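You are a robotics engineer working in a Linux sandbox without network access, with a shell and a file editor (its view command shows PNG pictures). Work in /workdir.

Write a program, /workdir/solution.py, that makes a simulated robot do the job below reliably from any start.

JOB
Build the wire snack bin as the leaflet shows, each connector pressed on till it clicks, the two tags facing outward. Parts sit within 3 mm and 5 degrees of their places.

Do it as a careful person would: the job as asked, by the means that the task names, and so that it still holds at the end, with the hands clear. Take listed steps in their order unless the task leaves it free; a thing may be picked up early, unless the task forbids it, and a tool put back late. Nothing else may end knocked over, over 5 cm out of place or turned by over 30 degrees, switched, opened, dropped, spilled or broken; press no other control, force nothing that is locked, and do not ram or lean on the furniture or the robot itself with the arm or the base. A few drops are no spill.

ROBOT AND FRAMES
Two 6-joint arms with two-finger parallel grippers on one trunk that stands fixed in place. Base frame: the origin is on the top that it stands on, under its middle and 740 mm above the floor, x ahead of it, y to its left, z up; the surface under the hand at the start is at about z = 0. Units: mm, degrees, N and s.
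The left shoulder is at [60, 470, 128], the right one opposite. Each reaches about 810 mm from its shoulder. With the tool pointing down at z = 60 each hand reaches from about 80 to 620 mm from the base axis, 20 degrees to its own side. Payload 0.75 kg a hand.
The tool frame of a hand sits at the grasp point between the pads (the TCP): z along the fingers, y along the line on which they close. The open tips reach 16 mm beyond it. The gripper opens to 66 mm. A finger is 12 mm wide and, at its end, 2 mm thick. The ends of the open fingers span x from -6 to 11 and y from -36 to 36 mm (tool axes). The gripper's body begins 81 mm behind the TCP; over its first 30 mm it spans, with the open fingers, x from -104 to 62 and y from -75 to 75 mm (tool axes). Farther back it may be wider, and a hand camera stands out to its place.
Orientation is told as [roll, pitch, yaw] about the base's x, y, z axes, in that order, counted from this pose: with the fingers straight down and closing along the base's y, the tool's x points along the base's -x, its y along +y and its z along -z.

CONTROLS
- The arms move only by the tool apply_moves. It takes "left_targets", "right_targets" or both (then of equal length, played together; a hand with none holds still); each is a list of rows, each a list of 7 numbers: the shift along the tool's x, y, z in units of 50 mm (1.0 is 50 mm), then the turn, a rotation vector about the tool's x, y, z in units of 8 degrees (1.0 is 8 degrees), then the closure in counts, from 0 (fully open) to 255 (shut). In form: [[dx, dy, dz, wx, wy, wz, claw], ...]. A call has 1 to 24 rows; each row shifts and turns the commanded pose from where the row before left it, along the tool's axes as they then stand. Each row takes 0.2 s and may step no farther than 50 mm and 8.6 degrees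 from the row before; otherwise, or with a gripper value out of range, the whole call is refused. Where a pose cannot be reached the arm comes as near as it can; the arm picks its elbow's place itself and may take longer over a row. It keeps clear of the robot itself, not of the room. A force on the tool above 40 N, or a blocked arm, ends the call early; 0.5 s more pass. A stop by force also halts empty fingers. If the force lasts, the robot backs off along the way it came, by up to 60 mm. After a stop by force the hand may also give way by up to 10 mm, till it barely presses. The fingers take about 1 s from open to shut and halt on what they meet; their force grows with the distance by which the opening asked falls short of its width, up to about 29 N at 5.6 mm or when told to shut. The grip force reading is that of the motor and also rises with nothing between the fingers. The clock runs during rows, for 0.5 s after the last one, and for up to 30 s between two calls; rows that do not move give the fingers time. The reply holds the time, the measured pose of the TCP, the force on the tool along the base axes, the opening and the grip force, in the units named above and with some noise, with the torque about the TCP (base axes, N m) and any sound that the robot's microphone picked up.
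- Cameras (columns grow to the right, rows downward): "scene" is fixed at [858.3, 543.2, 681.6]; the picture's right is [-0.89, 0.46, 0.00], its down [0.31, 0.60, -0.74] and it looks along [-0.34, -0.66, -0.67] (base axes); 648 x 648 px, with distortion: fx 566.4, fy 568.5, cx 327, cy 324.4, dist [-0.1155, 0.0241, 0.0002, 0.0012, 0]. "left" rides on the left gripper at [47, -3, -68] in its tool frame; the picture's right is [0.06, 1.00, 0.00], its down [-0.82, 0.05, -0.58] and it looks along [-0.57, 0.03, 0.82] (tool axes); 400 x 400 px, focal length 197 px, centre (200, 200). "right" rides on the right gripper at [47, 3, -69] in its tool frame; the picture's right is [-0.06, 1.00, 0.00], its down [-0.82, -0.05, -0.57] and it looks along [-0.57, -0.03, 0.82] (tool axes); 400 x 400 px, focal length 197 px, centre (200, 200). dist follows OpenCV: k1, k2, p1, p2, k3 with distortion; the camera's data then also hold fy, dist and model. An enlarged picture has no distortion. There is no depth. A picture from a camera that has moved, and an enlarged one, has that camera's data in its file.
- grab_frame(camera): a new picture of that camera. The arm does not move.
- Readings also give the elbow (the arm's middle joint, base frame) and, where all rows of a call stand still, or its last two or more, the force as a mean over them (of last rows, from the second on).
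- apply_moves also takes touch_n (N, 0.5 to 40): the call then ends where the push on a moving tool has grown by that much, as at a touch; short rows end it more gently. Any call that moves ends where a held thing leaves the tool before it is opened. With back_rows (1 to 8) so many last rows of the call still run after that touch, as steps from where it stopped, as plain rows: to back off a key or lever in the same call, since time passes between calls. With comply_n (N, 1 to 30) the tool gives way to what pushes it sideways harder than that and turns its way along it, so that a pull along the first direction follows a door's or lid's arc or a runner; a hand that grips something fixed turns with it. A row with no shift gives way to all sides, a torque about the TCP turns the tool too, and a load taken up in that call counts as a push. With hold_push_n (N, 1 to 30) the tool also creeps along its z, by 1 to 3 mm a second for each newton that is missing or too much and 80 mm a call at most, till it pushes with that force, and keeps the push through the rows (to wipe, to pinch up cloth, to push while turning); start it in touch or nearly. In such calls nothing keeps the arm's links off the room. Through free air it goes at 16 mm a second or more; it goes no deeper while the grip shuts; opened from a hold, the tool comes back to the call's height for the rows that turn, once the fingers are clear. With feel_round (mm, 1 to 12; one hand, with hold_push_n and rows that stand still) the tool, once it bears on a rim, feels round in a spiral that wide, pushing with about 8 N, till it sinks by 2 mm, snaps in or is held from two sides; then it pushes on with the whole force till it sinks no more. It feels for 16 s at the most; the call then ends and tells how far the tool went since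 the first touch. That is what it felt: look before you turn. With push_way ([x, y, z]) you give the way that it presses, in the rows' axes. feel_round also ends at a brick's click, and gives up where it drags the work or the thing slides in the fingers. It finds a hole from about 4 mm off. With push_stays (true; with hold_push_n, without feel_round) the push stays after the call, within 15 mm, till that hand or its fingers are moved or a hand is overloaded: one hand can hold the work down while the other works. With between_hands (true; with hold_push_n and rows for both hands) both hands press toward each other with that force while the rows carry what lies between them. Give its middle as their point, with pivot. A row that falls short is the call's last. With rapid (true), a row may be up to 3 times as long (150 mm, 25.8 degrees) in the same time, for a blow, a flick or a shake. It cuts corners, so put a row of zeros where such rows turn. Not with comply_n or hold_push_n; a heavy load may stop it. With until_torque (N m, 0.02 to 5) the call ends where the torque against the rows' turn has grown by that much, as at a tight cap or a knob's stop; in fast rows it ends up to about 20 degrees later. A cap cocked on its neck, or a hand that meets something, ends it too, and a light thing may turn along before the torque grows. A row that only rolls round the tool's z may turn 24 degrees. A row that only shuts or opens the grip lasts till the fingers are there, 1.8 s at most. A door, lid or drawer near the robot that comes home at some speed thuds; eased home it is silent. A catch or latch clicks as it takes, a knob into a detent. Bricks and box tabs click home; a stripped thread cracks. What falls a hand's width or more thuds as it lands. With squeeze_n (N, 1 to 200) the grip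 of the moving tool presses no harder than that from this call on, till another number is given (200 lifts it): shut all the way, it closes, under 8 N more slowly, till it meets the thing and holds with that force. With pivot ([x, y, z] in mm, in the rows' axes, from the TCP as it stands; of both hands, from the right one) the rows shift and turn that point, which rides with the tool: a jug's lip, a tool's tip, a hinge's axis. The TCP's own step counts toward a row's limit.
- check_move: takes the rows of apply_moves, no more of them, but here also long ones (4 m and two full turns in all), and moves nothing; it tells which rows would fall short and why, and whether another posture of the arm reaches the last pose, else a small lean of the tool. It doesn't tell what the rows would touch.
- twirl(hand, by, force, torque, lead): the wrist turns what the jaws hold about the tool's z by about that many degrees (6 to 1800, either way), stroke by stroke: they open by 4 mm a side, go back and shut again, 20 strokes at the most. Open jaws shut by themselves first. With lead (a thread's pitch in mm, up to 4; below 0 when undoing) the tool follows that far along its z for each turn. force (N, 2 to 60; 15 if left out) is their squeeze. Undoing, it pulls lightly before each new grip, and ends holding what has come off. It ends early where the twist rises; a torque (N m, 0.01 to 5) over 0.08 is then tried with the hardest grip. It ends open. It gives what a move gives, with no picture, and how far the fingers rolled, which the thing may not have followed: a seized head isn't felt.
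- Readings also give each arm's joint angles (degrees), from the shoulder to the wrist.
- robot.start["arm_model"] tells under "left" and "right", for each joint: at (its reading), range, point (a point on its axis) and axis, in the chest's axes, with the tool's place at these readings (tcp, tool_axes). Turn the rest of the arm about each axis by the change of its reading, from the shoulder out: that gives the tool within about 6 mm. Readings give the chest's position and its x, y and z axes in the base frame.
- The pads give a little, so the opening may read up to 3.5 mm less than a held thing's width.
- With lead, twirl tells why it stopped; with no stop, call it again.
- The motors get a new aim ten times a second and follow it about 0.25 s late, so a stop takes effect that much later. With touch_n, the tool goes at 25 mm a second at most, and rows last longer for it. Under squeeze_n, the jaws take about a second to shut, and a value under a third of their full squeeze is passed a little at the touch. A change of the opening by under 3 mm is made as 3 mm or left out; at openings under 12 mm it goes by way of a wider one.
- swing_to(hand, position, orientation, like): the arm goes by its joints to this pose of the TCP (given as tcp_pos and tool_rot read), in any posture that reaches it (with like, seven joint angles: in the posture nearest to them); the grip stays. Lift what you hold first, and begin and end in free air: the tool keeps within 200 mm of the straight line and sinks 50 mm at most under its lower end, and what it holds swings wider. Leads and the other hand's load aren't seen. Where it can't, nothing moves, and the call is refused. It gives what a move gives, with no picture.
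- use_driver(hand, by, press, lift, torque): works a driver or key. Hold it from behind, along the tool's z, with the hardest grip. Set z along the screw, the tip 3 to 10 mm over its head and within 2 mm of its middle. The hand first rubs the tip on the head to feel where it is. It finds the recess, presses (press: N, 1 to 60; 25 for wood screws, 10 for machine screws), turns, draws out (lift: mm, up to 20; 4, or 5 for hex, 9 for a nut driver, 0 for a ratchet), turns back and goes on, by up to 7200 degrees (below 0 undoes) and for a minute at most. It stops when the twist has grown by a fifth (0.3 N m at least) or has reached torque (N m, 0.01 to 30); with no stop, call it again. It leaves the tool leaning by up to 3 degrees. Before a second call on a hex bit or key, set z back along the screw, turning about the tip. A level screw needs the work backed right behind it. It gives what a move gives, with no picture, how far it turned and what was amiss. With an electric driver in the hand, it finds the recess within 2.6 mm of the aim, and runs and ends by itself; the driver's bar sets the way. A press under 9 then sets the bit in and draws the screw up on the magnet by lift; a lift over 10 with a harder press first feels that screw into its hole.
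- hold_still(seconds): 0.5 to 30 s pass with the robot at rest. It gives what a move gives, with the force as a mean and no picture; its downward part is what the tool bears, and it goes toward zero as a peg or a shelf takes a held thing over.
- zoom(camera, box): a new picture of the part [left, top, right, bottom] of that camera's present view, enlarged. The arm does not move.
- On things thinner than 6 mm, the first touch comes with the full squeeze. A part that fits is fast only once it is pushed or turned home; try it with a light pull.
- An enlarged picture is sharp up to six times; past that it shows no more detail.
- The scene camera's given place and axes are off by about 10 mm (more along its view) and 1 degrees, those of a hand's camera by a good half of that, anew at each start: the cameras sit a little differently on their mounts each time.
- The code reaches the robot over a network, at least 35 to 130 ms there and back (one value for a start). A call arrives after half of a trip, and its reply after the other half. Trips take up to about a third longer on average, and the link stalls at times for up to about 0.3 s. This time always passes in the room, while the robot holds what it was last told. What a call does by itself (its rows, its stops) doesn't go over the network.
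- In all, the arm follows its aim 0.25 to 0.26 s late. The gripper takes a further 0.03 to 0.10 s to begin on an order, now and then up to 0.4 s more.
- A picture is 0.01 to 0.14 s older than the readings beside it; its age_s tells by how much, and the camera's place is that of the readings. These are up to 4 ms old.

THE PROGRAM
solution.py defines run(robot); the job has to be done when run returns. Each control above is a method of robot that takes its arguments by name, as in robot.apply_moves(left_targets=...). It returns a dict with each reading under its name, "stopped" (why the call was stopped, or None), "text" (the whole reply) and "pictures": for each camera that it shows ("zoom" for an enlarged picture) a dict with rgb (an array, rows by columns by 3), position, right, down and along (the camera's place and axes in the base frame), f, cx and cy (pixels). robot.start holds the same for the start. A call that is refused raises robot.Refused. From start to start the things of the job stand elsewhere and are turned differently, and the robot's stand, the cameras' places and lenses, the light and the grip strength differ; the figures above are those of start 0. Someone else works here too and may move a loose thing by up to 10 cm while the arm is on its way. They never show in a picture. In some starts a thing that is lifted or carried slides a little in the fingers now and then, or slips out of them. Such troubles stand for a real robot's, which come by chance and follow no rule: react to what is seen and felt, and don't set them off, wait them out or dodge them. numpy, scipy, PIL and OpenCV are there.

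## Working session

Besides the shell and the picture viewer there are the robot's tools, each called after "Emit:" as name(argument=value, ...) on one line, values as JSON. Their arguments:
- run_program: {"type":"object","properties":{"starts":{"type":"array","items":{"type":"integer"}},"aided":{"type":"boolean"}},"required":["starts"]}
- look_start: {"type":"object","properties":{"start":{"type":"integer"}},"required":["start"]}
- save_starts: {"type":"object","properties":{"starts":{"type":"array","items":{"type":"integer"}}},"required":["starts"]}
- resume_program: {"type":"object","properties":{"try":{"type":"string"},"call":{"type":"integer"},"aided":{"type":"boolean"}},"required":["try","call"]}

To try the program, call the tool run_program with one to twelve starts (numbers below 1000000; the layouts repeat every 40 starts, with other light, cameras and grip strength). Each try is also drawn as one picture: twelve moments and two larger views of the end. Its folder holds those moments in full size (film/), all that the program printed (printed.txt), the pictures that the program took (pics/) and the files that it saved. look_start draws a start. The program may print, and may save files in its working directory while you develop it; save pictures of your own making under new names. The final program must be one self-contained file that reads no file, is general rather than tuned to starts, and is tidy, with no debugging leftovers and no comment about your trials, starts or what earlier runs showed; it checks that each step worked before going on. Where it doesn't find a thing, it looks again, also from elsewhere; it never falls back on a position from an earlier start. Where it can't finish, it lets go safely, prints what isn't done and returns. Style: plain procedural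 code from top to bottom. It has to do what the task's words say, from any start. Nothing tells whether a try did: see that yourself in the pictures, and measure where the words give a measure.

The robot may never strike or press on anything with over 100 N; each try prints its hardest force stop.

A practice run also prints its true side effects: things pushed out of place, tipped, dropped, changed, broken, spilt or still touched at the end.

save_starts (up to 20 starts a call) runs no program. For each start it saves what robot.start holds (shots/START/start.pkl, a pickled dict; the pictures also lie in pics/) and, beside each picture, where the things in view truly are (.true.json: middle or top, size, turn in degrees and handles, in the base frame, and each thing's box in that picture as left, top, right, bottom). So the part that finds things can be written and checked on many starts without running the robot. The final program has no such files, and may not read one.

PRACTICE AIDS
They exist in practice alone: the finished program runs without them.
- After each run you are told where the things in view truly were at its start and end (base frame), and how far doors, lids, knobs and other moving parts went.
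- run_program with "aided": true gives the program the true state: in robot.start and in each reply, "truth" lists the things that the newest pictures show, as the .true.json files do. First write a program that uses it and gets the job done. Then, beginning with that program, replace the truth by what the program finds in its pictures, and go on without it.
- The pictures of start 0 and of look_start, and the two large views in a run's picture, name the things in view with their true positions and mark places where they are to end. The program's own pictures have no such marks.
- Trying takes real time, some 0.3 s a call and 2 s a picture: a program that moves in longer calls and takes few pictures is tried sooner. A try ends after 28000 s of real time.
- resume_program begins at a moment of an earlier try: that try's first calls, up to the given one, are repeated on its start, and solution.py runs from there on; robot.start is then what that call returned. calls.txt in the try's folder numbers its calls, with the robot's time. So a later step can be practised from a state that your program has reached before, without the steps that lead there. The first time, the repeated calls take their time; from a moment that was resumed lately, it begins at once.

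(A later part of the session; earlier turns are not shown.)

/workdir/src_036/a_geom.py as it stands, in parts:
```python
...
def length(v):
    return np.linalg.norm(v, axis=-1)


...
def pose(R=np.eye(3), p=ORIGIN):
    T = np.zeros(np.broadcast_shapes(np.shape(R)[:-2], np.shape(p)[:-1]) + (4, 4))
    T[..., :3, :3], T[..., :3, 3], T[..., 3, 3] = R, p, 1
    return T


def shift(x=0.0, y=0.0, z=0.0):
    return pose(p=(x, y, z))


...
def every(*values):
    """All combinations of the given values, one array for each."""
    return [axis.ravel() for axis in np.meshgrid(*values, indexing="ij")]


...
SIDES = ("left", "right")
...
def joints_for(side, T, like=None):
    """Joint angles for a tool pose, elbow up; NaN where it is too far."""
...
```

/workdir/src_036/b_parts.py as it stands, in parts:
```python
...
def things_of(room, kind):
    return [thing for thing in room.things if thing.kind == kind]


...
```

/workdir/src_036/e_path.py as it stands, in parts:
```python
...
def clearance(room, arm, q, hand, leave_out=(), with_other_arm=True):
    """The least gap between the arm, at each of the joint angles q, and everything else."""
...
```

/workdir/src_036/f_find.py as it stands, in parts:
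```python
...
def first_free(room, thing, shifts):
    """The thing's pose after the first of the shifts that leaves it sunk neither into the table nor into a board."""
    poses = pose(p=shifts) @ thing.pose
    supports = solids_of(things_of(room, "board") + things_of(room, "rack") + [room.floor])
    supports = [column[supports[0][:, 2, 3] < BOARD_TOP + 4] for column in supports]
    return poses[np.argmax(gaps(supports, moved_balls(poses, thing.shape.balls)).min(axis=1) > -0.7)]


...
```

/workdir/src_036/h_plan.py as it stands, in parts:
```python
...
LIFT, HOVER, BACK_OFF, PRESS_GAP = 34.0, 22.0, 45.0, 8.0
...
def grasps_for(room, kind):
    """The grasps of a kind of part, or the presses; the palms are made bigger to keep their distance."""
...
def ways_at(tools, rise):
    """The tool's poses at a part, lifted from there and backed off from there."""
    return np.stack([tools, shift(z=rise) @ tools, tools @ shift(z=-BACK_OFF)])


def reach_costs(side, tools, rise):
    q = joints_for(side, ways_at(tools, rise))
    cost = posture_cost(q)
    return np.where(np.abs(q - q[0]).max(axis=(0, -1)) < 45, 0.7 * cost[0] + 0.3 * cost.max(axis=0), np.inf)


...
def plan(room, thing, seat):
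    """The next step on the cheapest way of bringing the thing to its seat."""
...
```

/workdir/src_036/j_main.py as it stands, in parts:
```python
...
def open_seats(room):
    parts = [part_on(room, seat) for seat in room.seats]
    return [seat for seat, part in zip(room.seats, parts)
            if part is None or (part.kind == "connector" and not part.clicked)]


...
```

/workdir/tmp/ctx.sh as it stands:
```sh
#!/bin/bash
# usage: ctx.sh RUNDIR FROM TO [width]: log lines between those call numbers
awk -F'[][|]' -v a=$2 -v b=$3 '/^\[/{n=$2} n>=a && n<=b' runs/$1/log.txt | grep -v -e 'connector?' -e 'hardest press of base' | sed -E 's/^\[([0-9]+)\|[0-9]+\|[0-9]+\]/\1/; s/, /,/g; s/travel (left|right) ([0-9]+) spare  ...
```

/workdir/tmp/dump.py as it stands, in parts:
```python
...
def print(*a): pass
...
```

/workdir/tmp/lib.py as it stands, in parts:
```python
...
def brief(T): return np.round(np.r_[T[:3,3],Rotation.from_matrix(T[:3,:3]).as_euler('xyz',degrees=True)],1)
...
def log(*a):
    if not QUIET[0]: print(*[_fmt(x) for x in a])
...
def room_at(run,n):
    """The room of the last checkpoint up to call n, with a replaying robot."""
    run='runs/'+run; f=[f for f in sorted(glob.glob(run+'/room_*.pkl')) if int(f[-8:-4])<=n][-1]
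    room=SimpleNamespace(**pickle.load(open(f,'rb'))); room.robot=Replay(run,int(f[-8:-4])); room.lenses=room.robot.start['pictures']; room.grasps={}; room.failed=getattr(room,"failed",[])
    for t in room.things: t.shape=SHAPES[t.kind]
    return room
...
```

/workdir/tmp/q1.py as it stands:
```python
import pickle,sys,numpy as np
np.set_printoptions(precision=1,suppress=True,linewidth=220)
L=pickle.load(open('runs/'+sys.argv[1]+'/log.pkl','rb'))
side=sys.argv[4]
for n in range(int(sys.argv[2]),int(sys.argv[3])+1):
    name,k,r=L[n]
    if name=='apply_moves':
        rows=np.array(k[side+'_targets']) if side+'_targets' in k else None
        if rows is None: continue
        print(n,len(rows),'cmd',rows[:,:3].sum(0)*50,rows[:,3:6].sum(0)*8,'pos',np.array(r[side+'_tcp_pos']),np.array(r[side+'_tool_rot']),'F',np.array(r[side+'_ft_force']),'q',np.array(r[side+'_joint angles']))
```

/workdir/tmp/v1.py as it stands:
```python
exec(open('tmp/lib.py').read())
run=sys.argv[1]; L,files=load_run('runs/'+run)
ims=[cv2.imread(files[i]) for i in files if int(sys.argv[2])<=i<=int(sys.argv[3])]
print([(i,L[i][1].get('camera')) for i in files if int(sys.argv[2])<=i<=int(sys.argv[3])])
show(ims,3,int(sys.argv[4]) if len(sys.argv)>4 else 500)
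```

```bash
cd /workdir; cat > tmp/t37.py <<'E'
exec(open('tmp/lib.py').read())
for run,n in (('036_start124',547),('036_start97',586),('036_start126',686),('036_start127',729)):
    room=room_at(run,n); room.unrest=0; room.failed=[]
    line=[l for l in open(f'runs/{run}/log.txt') if l.startswith(f'[{n}|') and 'inspected' in l][0]
    p=np.array(eval(line.split('True')[1].split(']')[0]+']'))
    thing=min(things_of(room,'connector'),key=lambda t:length(t.pose[:3,3]-p[:3])); seat=open_seats(room)[0]
    g=grasps_for(room,'connector')
    print(run,brief(thing.pose),'board',brief(things_of(room,'board')[0].pose),'floor',brief(room.floor.pose))
    shifts = np.stack(every(np.arange(-4.5, 5, 1.5), np.arange(-4.5, 5, 1.5), np.arange(0, 16, 0.75)), axis=1)
    P=first_free(room, thing, shifts[np.argsort(length(shifts))]); print(' free',brief(P))
    for name,T,rise in (('src',P,LIFT),('goal',shift(z=6)@room.floor.pose@seat.place,16)):
        for side in SIDES:
            c=reach_costs(side,T@g.pose,rise)+g.cost; fair=np.isfinite(c)
            if fair.any():
                q=joints_for(side,ways_at((T@g.pose)[fair],rise)); gap=clearance(room,room.arms[side],q,g.hand[fair],[thing],False).min(axis=0)
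                print('  ',name,side,fair.sum(),(gap>0.8).sum(),np.sort(gap)[-3:])
    try: plan(room,thing,seat)
    except Setback as e: print(e)
E
python3 tmp/t37.py 2>&1 | cut -c1-220; grep -c "no grasp" runs/032_*/log.txt runs/031_*/log.txt | grep -v ":0"
```

```text
036_start124 [508.3 446.   18.5  -0.2  -0.4 -15. ] board [484.4 403.8  12.4   0.1   0.9  -0.6] floor [441.1 183.6   1.6   0.2   0.1 176.5]
 free [508.3 446.   18.5  -0.2  -0.4 -15. ]
   src left 152 0 [-5.5 -5.5 -5.5]
   goal left 142 54 [10.8 10.9 11.3]
   goal right 46 9 [3.6 6.2 6.2]
plan connector cost inf of 122 [[312.4, 129.2, 123.6, 0.2, 0.1, 176.5]]
no grasp brings the connector to its place
036_start97 [650.1 279.7  16.4  -0.2  -1.6 -23.3] board [530.5 356.9  12.6   0.8  -0.3   0.1] floor [488.7  40.   -2.   -0.    0.1 -99.2]
 free [650.1 279.7  16.4  -0.2  -1.6 -23.3]
   src left 74 0 [-2.3 -1.3  0.6]
   goal left 15 0 [-72.6 -63.1 -63.1]
   goal right 52 25 [ 9.  10.2 10.2]
plan connector cost inf of 104 [[530.3, -93.5, 119.8, -0.0, 0.1, -99.2]]
no grasp brings the connector to its place
036_start126 [429.8 341.2  19.3  -0.1   0.3  39. ] board [474.  300.3   8.9   0.5  -1.8   3.1] floor [414.5 -18.1  -0.5  -0.    0.2 -80.2]
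 free [429.8 341.2  19.3  -0.1   0.3  39. ]
   src left 153 0 [-0.9 -0.7 -0.7]
   goal left 8 0 [-50.5 -37.3 -37.3]
   goal right 89 42 [10.2 10.6 11.3]
plan connector cost inf of 115 [[497.6, -131.1, 120.9, -0.0, 0.2, -80.2]]
no grasp brings the connector to its place
036_start127 [506.1 328.1  17.2  -0.2  -0.3 -10.3] board [479.2 306.7   9.2   1.   -0.9   0.2] floor [ 468.5   72.5   -0.    -0.1   -0.1 -161.6]
 free [506.1 328.1  17.2  -0.2  -0.3 -10.3]
   src left 144 0 [-5.  -4.8 -4.8]
   goal left 51 9 [3.9 4.4 4.5]
   goal right 44 18 [ 8.2  9.4 10.1]
plan connector cost inf of 73 [[488.5, 13.0, 121.8, -0.1, -0.1, -161.6]]
no grasp brings the connector to its place
runs/032_start97/log.txt:16
runs/031_start123/log.txt:1
runs/031_start83/log.txt:1
runs/031_start91/log.txt:1
```

```bash
cd /workdir; for s in 124 97 126 127 131 125; do echo "== $s"; grep -h "search board\|match board" runs/036_start$s/log.txt | head -4 | cut -c1-120; done; for s in 97 86 96; do echo "== 032 $s"; grep -h "search board\|match board" runs/032_start$s/log.txt | head -4 | cut -c1-120; done
```

```text
== 124
[12|40|8] search board scene 5 32.08 0.53 [470.5, 407.7, -0.2, -0.0, -0.0, -0.1]
[68|188|20]   match board 59 0.56 [6.4, -1.3, 11.4]
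[69|190|20]   match board 61 0.56 [0.5, -0.0, 1.2]
[551|976|90] search board scene 5 24.6 0.53 [479.2, 406.1, 1.2, 0.1, 0.0, -0.4]
== 97
[12|37|8] search board scene 5 39.86 0.59 [522.6, 358.1, 0.0, -0.0, -0.1, 1.5]
[69|181|20]   match board 88 0.58 [5.7, -3.7, 12.5]
[590|1028|77] search board scene 5 37.11 0.62 [526.1, 359.3, 1.3, 0.6, -0.3, -0.0]
[1314|2247|133]   match board 117 0.59 [0.8, -0.3, -2.7]
== 126
[12|42|8] search board scene 5 24.22 0.46 [456.8, 295.2, 0.5, 0.1, -0.1, 3.9]
[67|192|20]   match board 60 0.53 [-2.9, 1.0, -0.1]
[68|194|21]   match board 61 0.52 [3.9, -3.1, 8.5]
[690|1113|73] search board scene 5 33.84 0.59 [475.0, 300.9, 2.2, 0.7, 0.2, 4.0]
== 127
[12|34|8] search board scene 5 51.11 0.66 [473.2, 309.5, 0.3, -0.1, 0.1, -0.6]
[68|154|20]   match board 89 0.61 [2.5, -1.1, 8.9]
[733|1211|79] search board scene 5 33.31 0.57 [478.8, 306.9, 2.1, 0.2, 0.0, 0.1]
[755|1235|83] search board scene 5 30.25 0.55 [478.8, 307.1, 2.0, 0.1, 0.1, 0.2]
== 131
[12|32|8] search board scene 5 37.55 0.57 [473.8, 305.0, 0.3, 0.1, -0.1, 0.9]
[65|153|20]   match board 79 0.65 [1.2, -1.5, 4.0]
[1071|1610|96] search board scene 5 48.45 0.66 [499.8, 310.4, 2.8, 0.6, -0.2, 1.8]
[1085|1623|96]   match board 79 0.68 [-2.5, 3.1, 0.8]
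== 125
[12|37|8] search board scene 5 36.42 0.56 [526.7, 368.6, 0.5, -0.0, 0.1, 2.5]
[67|185|20]   match board 59 0.63 [0.6, 0.5, 6.8]
[1238|1938|105]   match board 101 0.63 [-2.1, 2.2, -4.9]
== 032 97
[12|65|13] search board scene 5 38.7 0.58 [522.5, 358.3, -0.1, -0.1, -0.1, 1.5]
[69|254|32]   match board 88 0.58 [5.3, -2.9, 12.1]
[291|734|73] search board scene 5 32.33 0.58 [526.4, 359.5, 1.3, 0.6, -0.3, 0.1]
[309|758|79] search board scene 5 20.88 0.46 [525.7, 359.9, 0.9, 0.3, -0.0, 0.5]
== 032 86
[12|74|13] search board scene 5 42.89 0.62 [493.2, 280.5, -0.2, -0.2, -0.0, 4.3]
[66|253|32]   match board 78 0.6 [-1.1, 1.3, -1.7]
[67|256|32]   match board 69 0.68 [-0.0, 0.2, 0.2]
[958|1831|110] search board scene 5 43.84 0.8 [470.1, 304.0, -0.4, -0.0, -0.2, 3.9]
== 032 96
[12|65|13] search board scene 5 33.14 0.53 [531.1, 363.5, 0.2, 0.1, 0.0, -0.2]
[63|227|30]   match board 93 0.57 [0.8, -1.3, 6.6]
[64|229|30]   match board 78 0.67 [0.3, -0.1, 0.7]
[1104|2146|117]   match board 109 0.63 [-4.4, 7.2, -1.3]
```

```bash
cd /workdir; grep -n "^RESTING\|^LOOSE\|^IN_RACK" src/*.py; tmp/ctx.sh 036_start133 225 310 190 | grep -v -e travel -e "there?"; tmp/ctx.sh 036_start133 345 360 190 | grep -v -e travel -e "there?";  tmp/ctx.sh 036_start133 580 600 190 | grep -v -e travel -e "there?"
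```

```text
src/d_see.py:7:RESTING = (15, 15, 0.6, 0.2, 0.2, 8)  # doubt (mm, degrees) about the pose of a thing that stands on the table
src/d_see.py:8:IN_RACK, LOOSE = (2, 2, 1, 2, 1, 1), (8, 8, 8, 6, 6, 6)
232   seen floor 1581 0.96 [494.1,64.0,-0.9,0.0,0.2,-23.9] ['off',[1.1,-6.0,-10.9],'yaw',-23.95,-23.0,'tilt',0.21,0]
232   seated grid 377 0.95 [0.2,0.1,-0.8] 0.12 ['off',[1.9,-7.4,-2.0],'yaw',-23.99,157.0,'tilt',0.24,180]
232   seated grid 379 0.92 [-0.1,-0.1,-0.8] 0.28 ['off',[2.3,-5.7,-1.7],'yaw',-24.12,67.0,'tilt',0.29,90]
232 CHECKPOINT grid
232 plan grid cost 3.05 of 9 [[435.2,-238.7,65.7,0.1,-0.2,82.4],['right',465,[-47.6,0.0,38.2,180.0,-45.0,0.0]],[494.2,63.8,61.9,-101.3,89.8,144.8]]
232 STEP pick grid right
236   seen rack 1315 0.94 [471.2,-244.6,-1.7,0.2,0.0,-7.6] None
236   seen grid 320 0.98 [434.6,-240.1,65.3,0.0,-0.2,82.3] ['off',[-3.4,-6.1,-1.7],'yaw',82.31,83.0,'tilt',0.17,0]
243   shut 1.1 for 1.8 [-0.1,-0.7,0.1]
246 plan grid cost 1.5 of 8 [['right',465,[-46.9,0.0,38.1,180.0,-45.0,0.0]],[494.2,63.8,61.9,-101.3,89.8,144.8]]
246 STEP fit grid right
248   vantage 168 6.0 5.96
252   seen floor 1101 0.97 [494.2,63.3,0.3,-0.1,0.0,-23.9] ['off',[1.2,-6.7,-9.7],'yaw',-23.9,-23.0,'tilt',0.08,0]
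252   trials 10 [[-140.4,292,0.22],[-142.2,246,0.17],[-149.0,280,0.21]] grip change [-2.7,-0.9,0.7,0.2,0.1,1.1] [[-0.0,-0.1,0.0],[3.3,-1.3,-1.3],[-1.3,-0.6,-0.4]]
252   seen grid 292 0.22 [472.3,35.5,105.5,66.6,89.1,-47.4] ['off',[-48.7,23.5,-74.5],'yaw',-47.37,-24.0,'tilt',89.65,136]
252 SETBACK the grid is not where it should be 
252 CHECKPOINT setback
257 search floor scene 5 410.0 1.0 [493.6,63.9,-0.4,0.2,0.1,-23.8]
258 search rack scene 5 261.75 0.88 [472.0,-243.8,1.6,0.1,-0.3,-7.7]
259 search board scene 5 33.96 0.57 [480.1,300.8,1.7,0.9,-0.1,-0.6]
262   seen floor 1245 0.96 [494.4,63.7,-0.6,-0.0,0.1,-23.9] ['off',[1.4,-6.3,-10.6],'yaw',-23.93,-23.0,'tilt',0.12,0]
262   seated grid 204 0.96 [0.3,0.0,-0.7] 0.16 ['off',[2.3,-7.8,-1.7],'yaw',-23.97,157.0,'tilt',0.21,180]
262   seated grid 256 0.91 [0.0,-0.2,-0.9] 0.3 ['off',[2.6,-6.2,-1.6],'yaw',-24.1,67.0,'tilt',0.22,90]
274 plan grid cost 2.41 of 8 [['right',465,[-46.9,0.0,38.1,180.0,-45.0,0.0]],[494.5,63.5,62.2,-81.0,89.9,165.1]]
274 STEP fit grid right
275   vantage 171 6.0 6.0
279   seen floor 1091 0.96 [494.2,63.3,0.6,-0.1,0.1,-23.9] ['off',[1.2,-6.7,-9.4],'yaw',-23.88,-23.0,'tilt',0.1,0]
279   trials 10 [[-132.8,244,0.21],[-136.8,244,0.19],[-141.6,278,0.24]] grip change [16.5,-1.7,-21.7,1.5,3.8,-3.3] [[0.0,-0.0,-0.0],[3.6,-0.2,-1.2],[-1.0,-0.2,0.5]]
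279   seen grid 244 0.21 [481.6,56.9,87.4,-136.6,85.0,108.4] ['off',[21.6,-95.1,24.4],'yaw',108.36,67.0,'tilt',93.61,90]
279 SETBACK the grid is not where it should be 
279 CHECKPOINT setback
284 search floor scene 5 417.0 1.0 [493.6,63.8,-0.3,0.2,0.0,-23.8]
285 search rack scene 5 271.01 0.89 [471.8,-244.0,1.3,0.0,-0.3,-7.8]
286 search board scene 5 32.84 0.56 [480.1,300.8,1.7,0.9,-0.2,-0.6]
289   seen floor 1220 0.97 [494.6,63.8,-1.0,-0.0,0.1,-23.9] ['off',[1.6,-6.2,-11.0],'yaw',-23.86,-23.0,'tilt',0.13,0]
289   seated grid 207 0.95 [0.3,0.0,-0.7] 0.19 ['off',[2.5,-7.5,-2.0],'yaw',-23.92,157.0,'tilt',0.25,180]
289   seated grid 249 0.91 [0.1,-0.2,-0.9] 0.32 ['off',[2.8,-6.0,-1.8],'yaw',-24.07,67.0,'tilt',0.28,90]
301 plan grid cost 3.22 of 8 [['right',465,[-46.9,0.0,38.1,180.0,-45.0,0.0]],[494.7,63.8,61.9,-79.3,89.9,166.9]]
301 STEP fit grid right
302   vantage 169 5.98 5.98
306   seen floor 1147 0.97 [494.4,63.0,0.3,-0.1,0.0,-23.9] ['off',[1.4,-7.0,-9.7],'yaw',-23.89,-23.0,'tilt',0.15,0]
306   trials 10 [[-132.4,232,0.19],[-135.3,249,0.21],[-144.2,256,0.19]] grip change [-17.7,2.3,24.5,-1.1,2.1,-1.9] [[0.1,-0.0,-0.0],[4.1,-0.5,-0.8],[0.7,1.0,0.7]]
306   seen grid 232 0.19 [467.3,10.5,120.7,-128.8,87.3,118.6] ['off',[-55.7,-1.5,-57.3],'yaw',118.65,-22.0,'tilt',91.72,136]
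306 SETBACK the grid is not where it should be 
306 CHECKPOINT setback
352 search floor scene 5 402.0 1.0 [477.9,64.7,-0.4,0.2,0.0,-23.8]
352 plan grid cost 3.92 of 8 [['right',465,[-46.9,0.0,38.1,180.0,-45.0,0.0]],[477.9,64.5,62.6,-167.5,89.8,78.7]]
352 STEP fit grid right
353   vantage 167 5.99 5.99
357   seen floor 1127 0.97 [478.7,63.9,0.6,-0.2,0.0,-23.9] ['off',[1.7,-7.1,-9.4],'yaw',-23.9,-23.0,'tilt',0.16,0]
357   trials 10 [[-118.4,242,0.26],[-118.7,241,0.26],[-123.6,258,0.27]] grip change [-3.4,0.4,-51.2,0.8,2.4,-3.2] [[0.0,-0.1,0.0],[3.6,-0.7,-1.6],[0.7,1.0,1.0]]
357   seen grid 242 0.26 [479.7,83.0,107.5,-122.3,85.9,123.0] ['off',[35.7,-70.0,44.5],'yaw',122.96,-101.0,'tilt',92.21,90]
357 SETBACK the grid is not where it should be 
357 CHECKPOINT setback
580   shut 0.8 for 1.8 [-1.0,0.8,0.0]
583 plan grid cost 3.04 of 8 [['right',424,[-50.0,-0.0,-9.5,180.0,75.0,180.0]],['left',170,[47.6,0.0,-6.6,180.0,-45.0,180.0]],[511.7,-17.1,62.2,-29.0,-89.8,5.5]]
583 STEP hand over grid right
584   vantage 226 5.23 5.23
589   trials 11 [[-21.5,315,0.67],[-54.5,295,0.56],[-63.9,327,0.52]] grip change [-0.0,2.0,-25.6,0.9,9.3,-0.3] [[0.0,-0.0,0.0],[11.1,-0.2,-3.2],[2.0,-0.2,0.1]]
589   seen grid 315 0.67 [439.0,42.8,272.9,-30.5,34.6,50.7] ['off',[-1.0,9.8,14.9],'yaw',50.71,52.0,'tilt',44.8,45]
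589 SETBACK the grid is not where it should be 
589 CHECKPOINT setback
595 search floor scene 5 652.18 0.98 [478.9,64.9,0.2,0.2,-0.1,-23.4]
596 search board scene 5 37.8 0.6 [480.2,300.8,1.8,0.9,-0.3,-0.7]
599   seen floor 1961 0.93 [479.5,65.2,-0.6,-0.1,0.2,-23.4] ['off',[2.5,-5.8,-10.6],'yaw',-23.44,-23.0,'tilt',0.17,0]
599   seated grid 169 0.9 [0.0,-0.1,-0.8] 0.2 ['off',[2.9,-7.4,-1.8],'yaw',-23.5,157.0,'tilt',0.2,180]
599   seated grid 231 0.85 [0.2,-0.2,-0.7] 0.22 ['off',[3.4,-5.9,-1.5],'yaw',-23.62,-101.0,'tilt',0.18,90]
599   seated grid 246 0.91 [-0.2,-0.1,-0.7] 0.14 ['off',[2.5,-5.8,-1.6],'yaw',66.62,-103.0,'tilt',0.05,90]
599   seated grid 192 0.95 [-0.1,0.3,-0.8] 0.15 ['off',[1.4,-7.2,-2.0],'yaw',66.5,-103.0,'tilt',0.06,90]
599   seated grid 465 0.95 [-0.4,0.1,-0.7] 0.14 ['off',[2.7,-4.9,-1.3],'yaw',66.55,160.0,'tilt',0.04,90]
```

```bash
cd /workdir; python3 tmp/v1.py 036_start133 234 252 420; python3 tmp/q1.py 036_start133 240 252 right | cut -c1-200; tmp/ctx.sh 036_start133 246 250 200; tmp/ctx.sh 036_start133 357 420 170 | grep -v -e "there?" -e seated -e search
```

```text
[(234, 'right'), (235, 'scene'), (236, 'left'), (250, 'right'), (251, 'scene'), (252, 'left')]
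240 2 cmd [ 0.3 -0.3  5.9] [-0.3 -0.4  0.3] pos [ 433.7 -287.1  108.5] [  2.6  45.5 -96.9] F [0.4 0.8 1.5] q [  7.    8.2   0.  115.9  56.1  55.2  71.4]
241 2 cmd [-0.8  0.3  3.1] [-0.2  0.  -0.4] pos [ 434.9 -286.3  106.3] [  3.1  45.3 -96.6] F [-0.6 -0.4  1. ] q [  7.2   8.5   0.  115.9  56.2  54.6  71. ]
242 2 cmd [ 0.2 -0.7  0.9] [ 0.1  0.2 -0. ] pos [ 434.8 -286.1  105.8] [  3.   45.3 -96.6] F [-0.3 -0.4  1. ] q [  7.2   8.5   0.  116.   56.3  54.6  71. ]
243 4 cmd [0. 0. 0.] [0. 0. 0.] pos [ 434.4 -284.8  105.6] [  3.4  45.9 -96.2] F [ 0.9 -0.2  2.2] q [  7.2   8.6   0.  116.3  57.1  54.5  70. ]
244 2 cmd [ 16.9   1.  -15.4] [-0.9  0.6 -1.1] pos [ 431.7 -285.5  114.7] [  3.5  45.8 -96.1] F [ 1.6  0.2 -2.4] q [  7.2   7.1   0.  116.2  56.2  55.3  71.5]
245 2 cmd [ 9.9  2.8 -7.5] [0.  0.3 0. ] pos [ 433.5 -284.8  127.1] [  3.   45.8 -96.7] F [-0.5 -0.4 -2.2] q [  7.3   6.2   0.  114.6  54.8  56.7  74.5]
246 2 cmd [ 8.7  1.7 -8.7] [-0.1  0.4 -0.3] pos [ 434.  -283.6  140.4] [  3.1  46.2 -96.1] F [ 0.7  0.8 -2.1] q [  7.3   5.3   0.  113.1  53.9  58.5  76.1]
247 24 cmd [141.6 131.  166.3] [  -0.7  -10.9 -151.4] pos [469.1 -26.6 168.2] [ 15.8 -43.5  44. ] F [-4.1 -2.4 -1.2] q [ 41.6  24.5   0.   78.7  29.4  37.7 -25.9]
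248 3 cmd [-4.5 22.7 24.7] [  0.2  -1.4 -15.7] pos [458.4   6.8 157.7] [ -0.4 -46.8  66.4] F [-3.3 -2.4 -0.8] q [ 45.4  27.6   0.   76.2  26.9  34.3 -37.5]
246 plan grid cost 1.5 of 8 [['right',465,[-46.9,0.0,38.1,180.0,-45.0,0.0]],[494.2,63.8,61.9,-101.3,89.8,144.8]]
246 STEP fit grid right
246 travel right 2 1.75 [462.0,-0.5,152.8,179.8,45.0,-114.1]
248   vantage 168 6.0 5.96
248 travel left 1 38.0 [323.8,224.7,228.4,-117.3,-2.0,-163.6]
357   seen floor 1127 0.97 [478.7,63.9,0.6,-0.2,0.0,-23.9] ['off',[1.7,-7.1,-9.4],'yaw',-23.9,-23.0,'tilt',0.16,0]
357   trials 10 [[-118.4,242,0.26],[-118.7,241,0.26],[-123.6,258,0.27]] grip change [-3.4,0.4,-51.2,0.8,2.4,-3.2] [[0.0,-0.1,0.0],[3.6,-0.7,-1.6],[0.7,1.0,1.0]]
357   seen grid 242 0.26 [479.7,83.0,107.5,-122.3,85.9,123.0] ['off',[35.7,-70.0,44.5],'yaw',122.96,-101.0,'tilt',92.21,90]
357 SETBACK the grid is not where it should be 
357 CHECKPOINT setback
357 travel left 1 9.57 [350.0,500.0,290.0,180.0,40.0,112.0]
359 travel right 2 3.6 [350.0,-500.0,290.0,-180.0,40.0,-112.0]
364 travel right 1 12.0 [480.0,-460.0,164.8,-180.0,25.0,-178.6]
380 FORGET grid [499.0,-461.0,59.6,0.1,69.8,-178.8]
380 travel right 1 38.0 [350.0,-500.0,290.0,-180.0,40.0,-112.0]
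381   TEXT apply_moves ['heard: thud']
386   seen floor 1595 0.95 [478.8,64.3,-0.7,-0.0,0.1,-23.9] ['off',[1.8,-6.7,-10.7],'yaw',-23.89,-23.0,'tilt',0.09,0]
399   match floor 17 1.0 [-0.5,0.1,0.0]
399 wiry 0.33 [319.0,-475.1,30.0]
400 grid? [[59.6,149,1.0,[301.7,-491.6,-3.1,89.8,-0.3,63.8]],[59.6,149,1.0,[301.7,-491.6,-3.2,-90.2,-0.3,63.8]],[59.6,149,1.0,[301.7,-491.6,-3.1,-89.7,-0.2,-26.2]]]
400 plan grid cost 3.07 of 9 [[470.1,-244.7,66.8,-0.4,-0.2,82.2],['right',447,[-47.6,0.0,15.8,180.0,-45.0,0.0]],[478.8,64.6,62.5,-69.5,89.9,176.6]]
400 STEP pick grid right
400 travel right 1 3.0 [459.1,-323.6,114.1,179.5,-45.2,82.6]
404   seen rack 1134 0.88 [469.9,-245.0,-1.1,0.2,0.0,-7.7] None
404   seen grid 270 0.96 [470.1,-245.2,65.7,0.1,-0.2,82.2] ['off',[-2.9,-7.2,-1.3],'yaw',82.25,83.0,'tilt',0.19,0]
412   shut 1.1 for 1.8 [-0.8,-0.7,-0.9]
415 plan grid cost 1.87 of 8 [['right',447,[-46.8,0.0,16.7,180.0,-45.0,0.0]],[478.8,64.6,62.5,-69.5,89.9,176.6]]
415 STEP fit grid right
415 travel right 3 3.0 [455.2,19.8,153.3,179.9,45.0,-114.0]
417   vantage 145 5.99 5.94
417 travel left 1 38.0 [309.3,249.0,233.9,-129.8,22.1,177.0]
```

View /workdir/tmp/a.png

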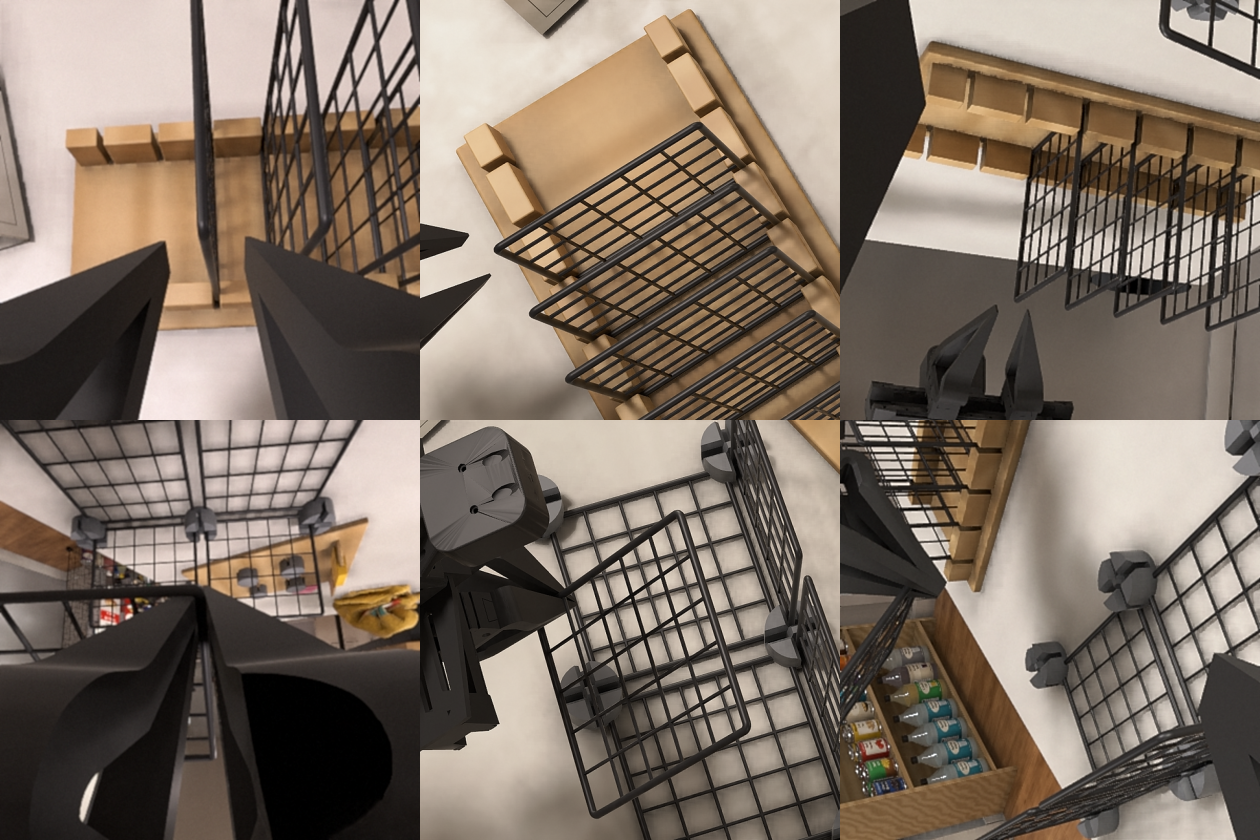

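```bash
cd /workdir; ls; ls src; wc src/*; cat build.sh; cat final.py
```

```text
build.sh
exp
final.py
pics
runs
shots
solution.py
src
src_019
src_024
src_025
src_025b
src_026
src_027
src_028
src_029
src_030
src_031
src_032
src_032b
src_036
start0
tmp
a_geom.py
b_parts.py
c_arm.py
d_see.py
e_path.py
f_find.py
g_survey.py
h_plan.py
i_act.py
j_main.py
   219   1161   8119 src/a_geom.py
   187   1350   9557 src/b_parts.py
   175    983   7554 src/c_arm.py
   363   2610  20278 src/d_see.py
   115    695   5480 src/e_path.py
   304   2192  17411 src/f_find.py
   135    736   6943 src/g_survey.py
   287   2154  16131 src/h_plan.py
   397   2423  19549 src/i_act.py
   220   1038   8884 src/j_main.py
  2402  15342 119906 total
#!/bin/bash
# usage: build.sh EXP [RUN CALL]   (with RUN and CALL: embeds that checkpoint for resume_program)
cat src/*.py exp/devlog.py > solution.py
if [ -n "$2" ]; then python3 - "$2" "$3" >> solution.py <<'P'
import sys,base64,zlib,pickle
d=pickle.load(open(f'runs/{sys.argv[1]}/room_{int(sys.argv[2]):04d}.pkl','rb')); d.pop('grasps',None)
print('SAVED = %r'%base64.b64encode(zlib.compress(pickle.dumps(d))).decode())
P
else echo "SAVED = None" >> solution.py; fi
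cat exp/$1.py >> solution.py
python3 -c "import ast;ast.parse(open('solution.py').read())"
"""Writes solution.py without the development logging."""
import glob,re,ast,sys
s=''.join(open(f).read() for f in sorted(glob.glob('src/*.py')))
s=''.join(l for l in s.splitlines(True) if not re.match(r'\s*(log|checkpoint)\(',l))
ast.parse(s)
assert not re.search(r'\b(brief|true_of|checkpoint|_tb)\b',s)
open(sys.argv[1] if len(sys.argv)>1 else 'solution.py','w').write(s)
```

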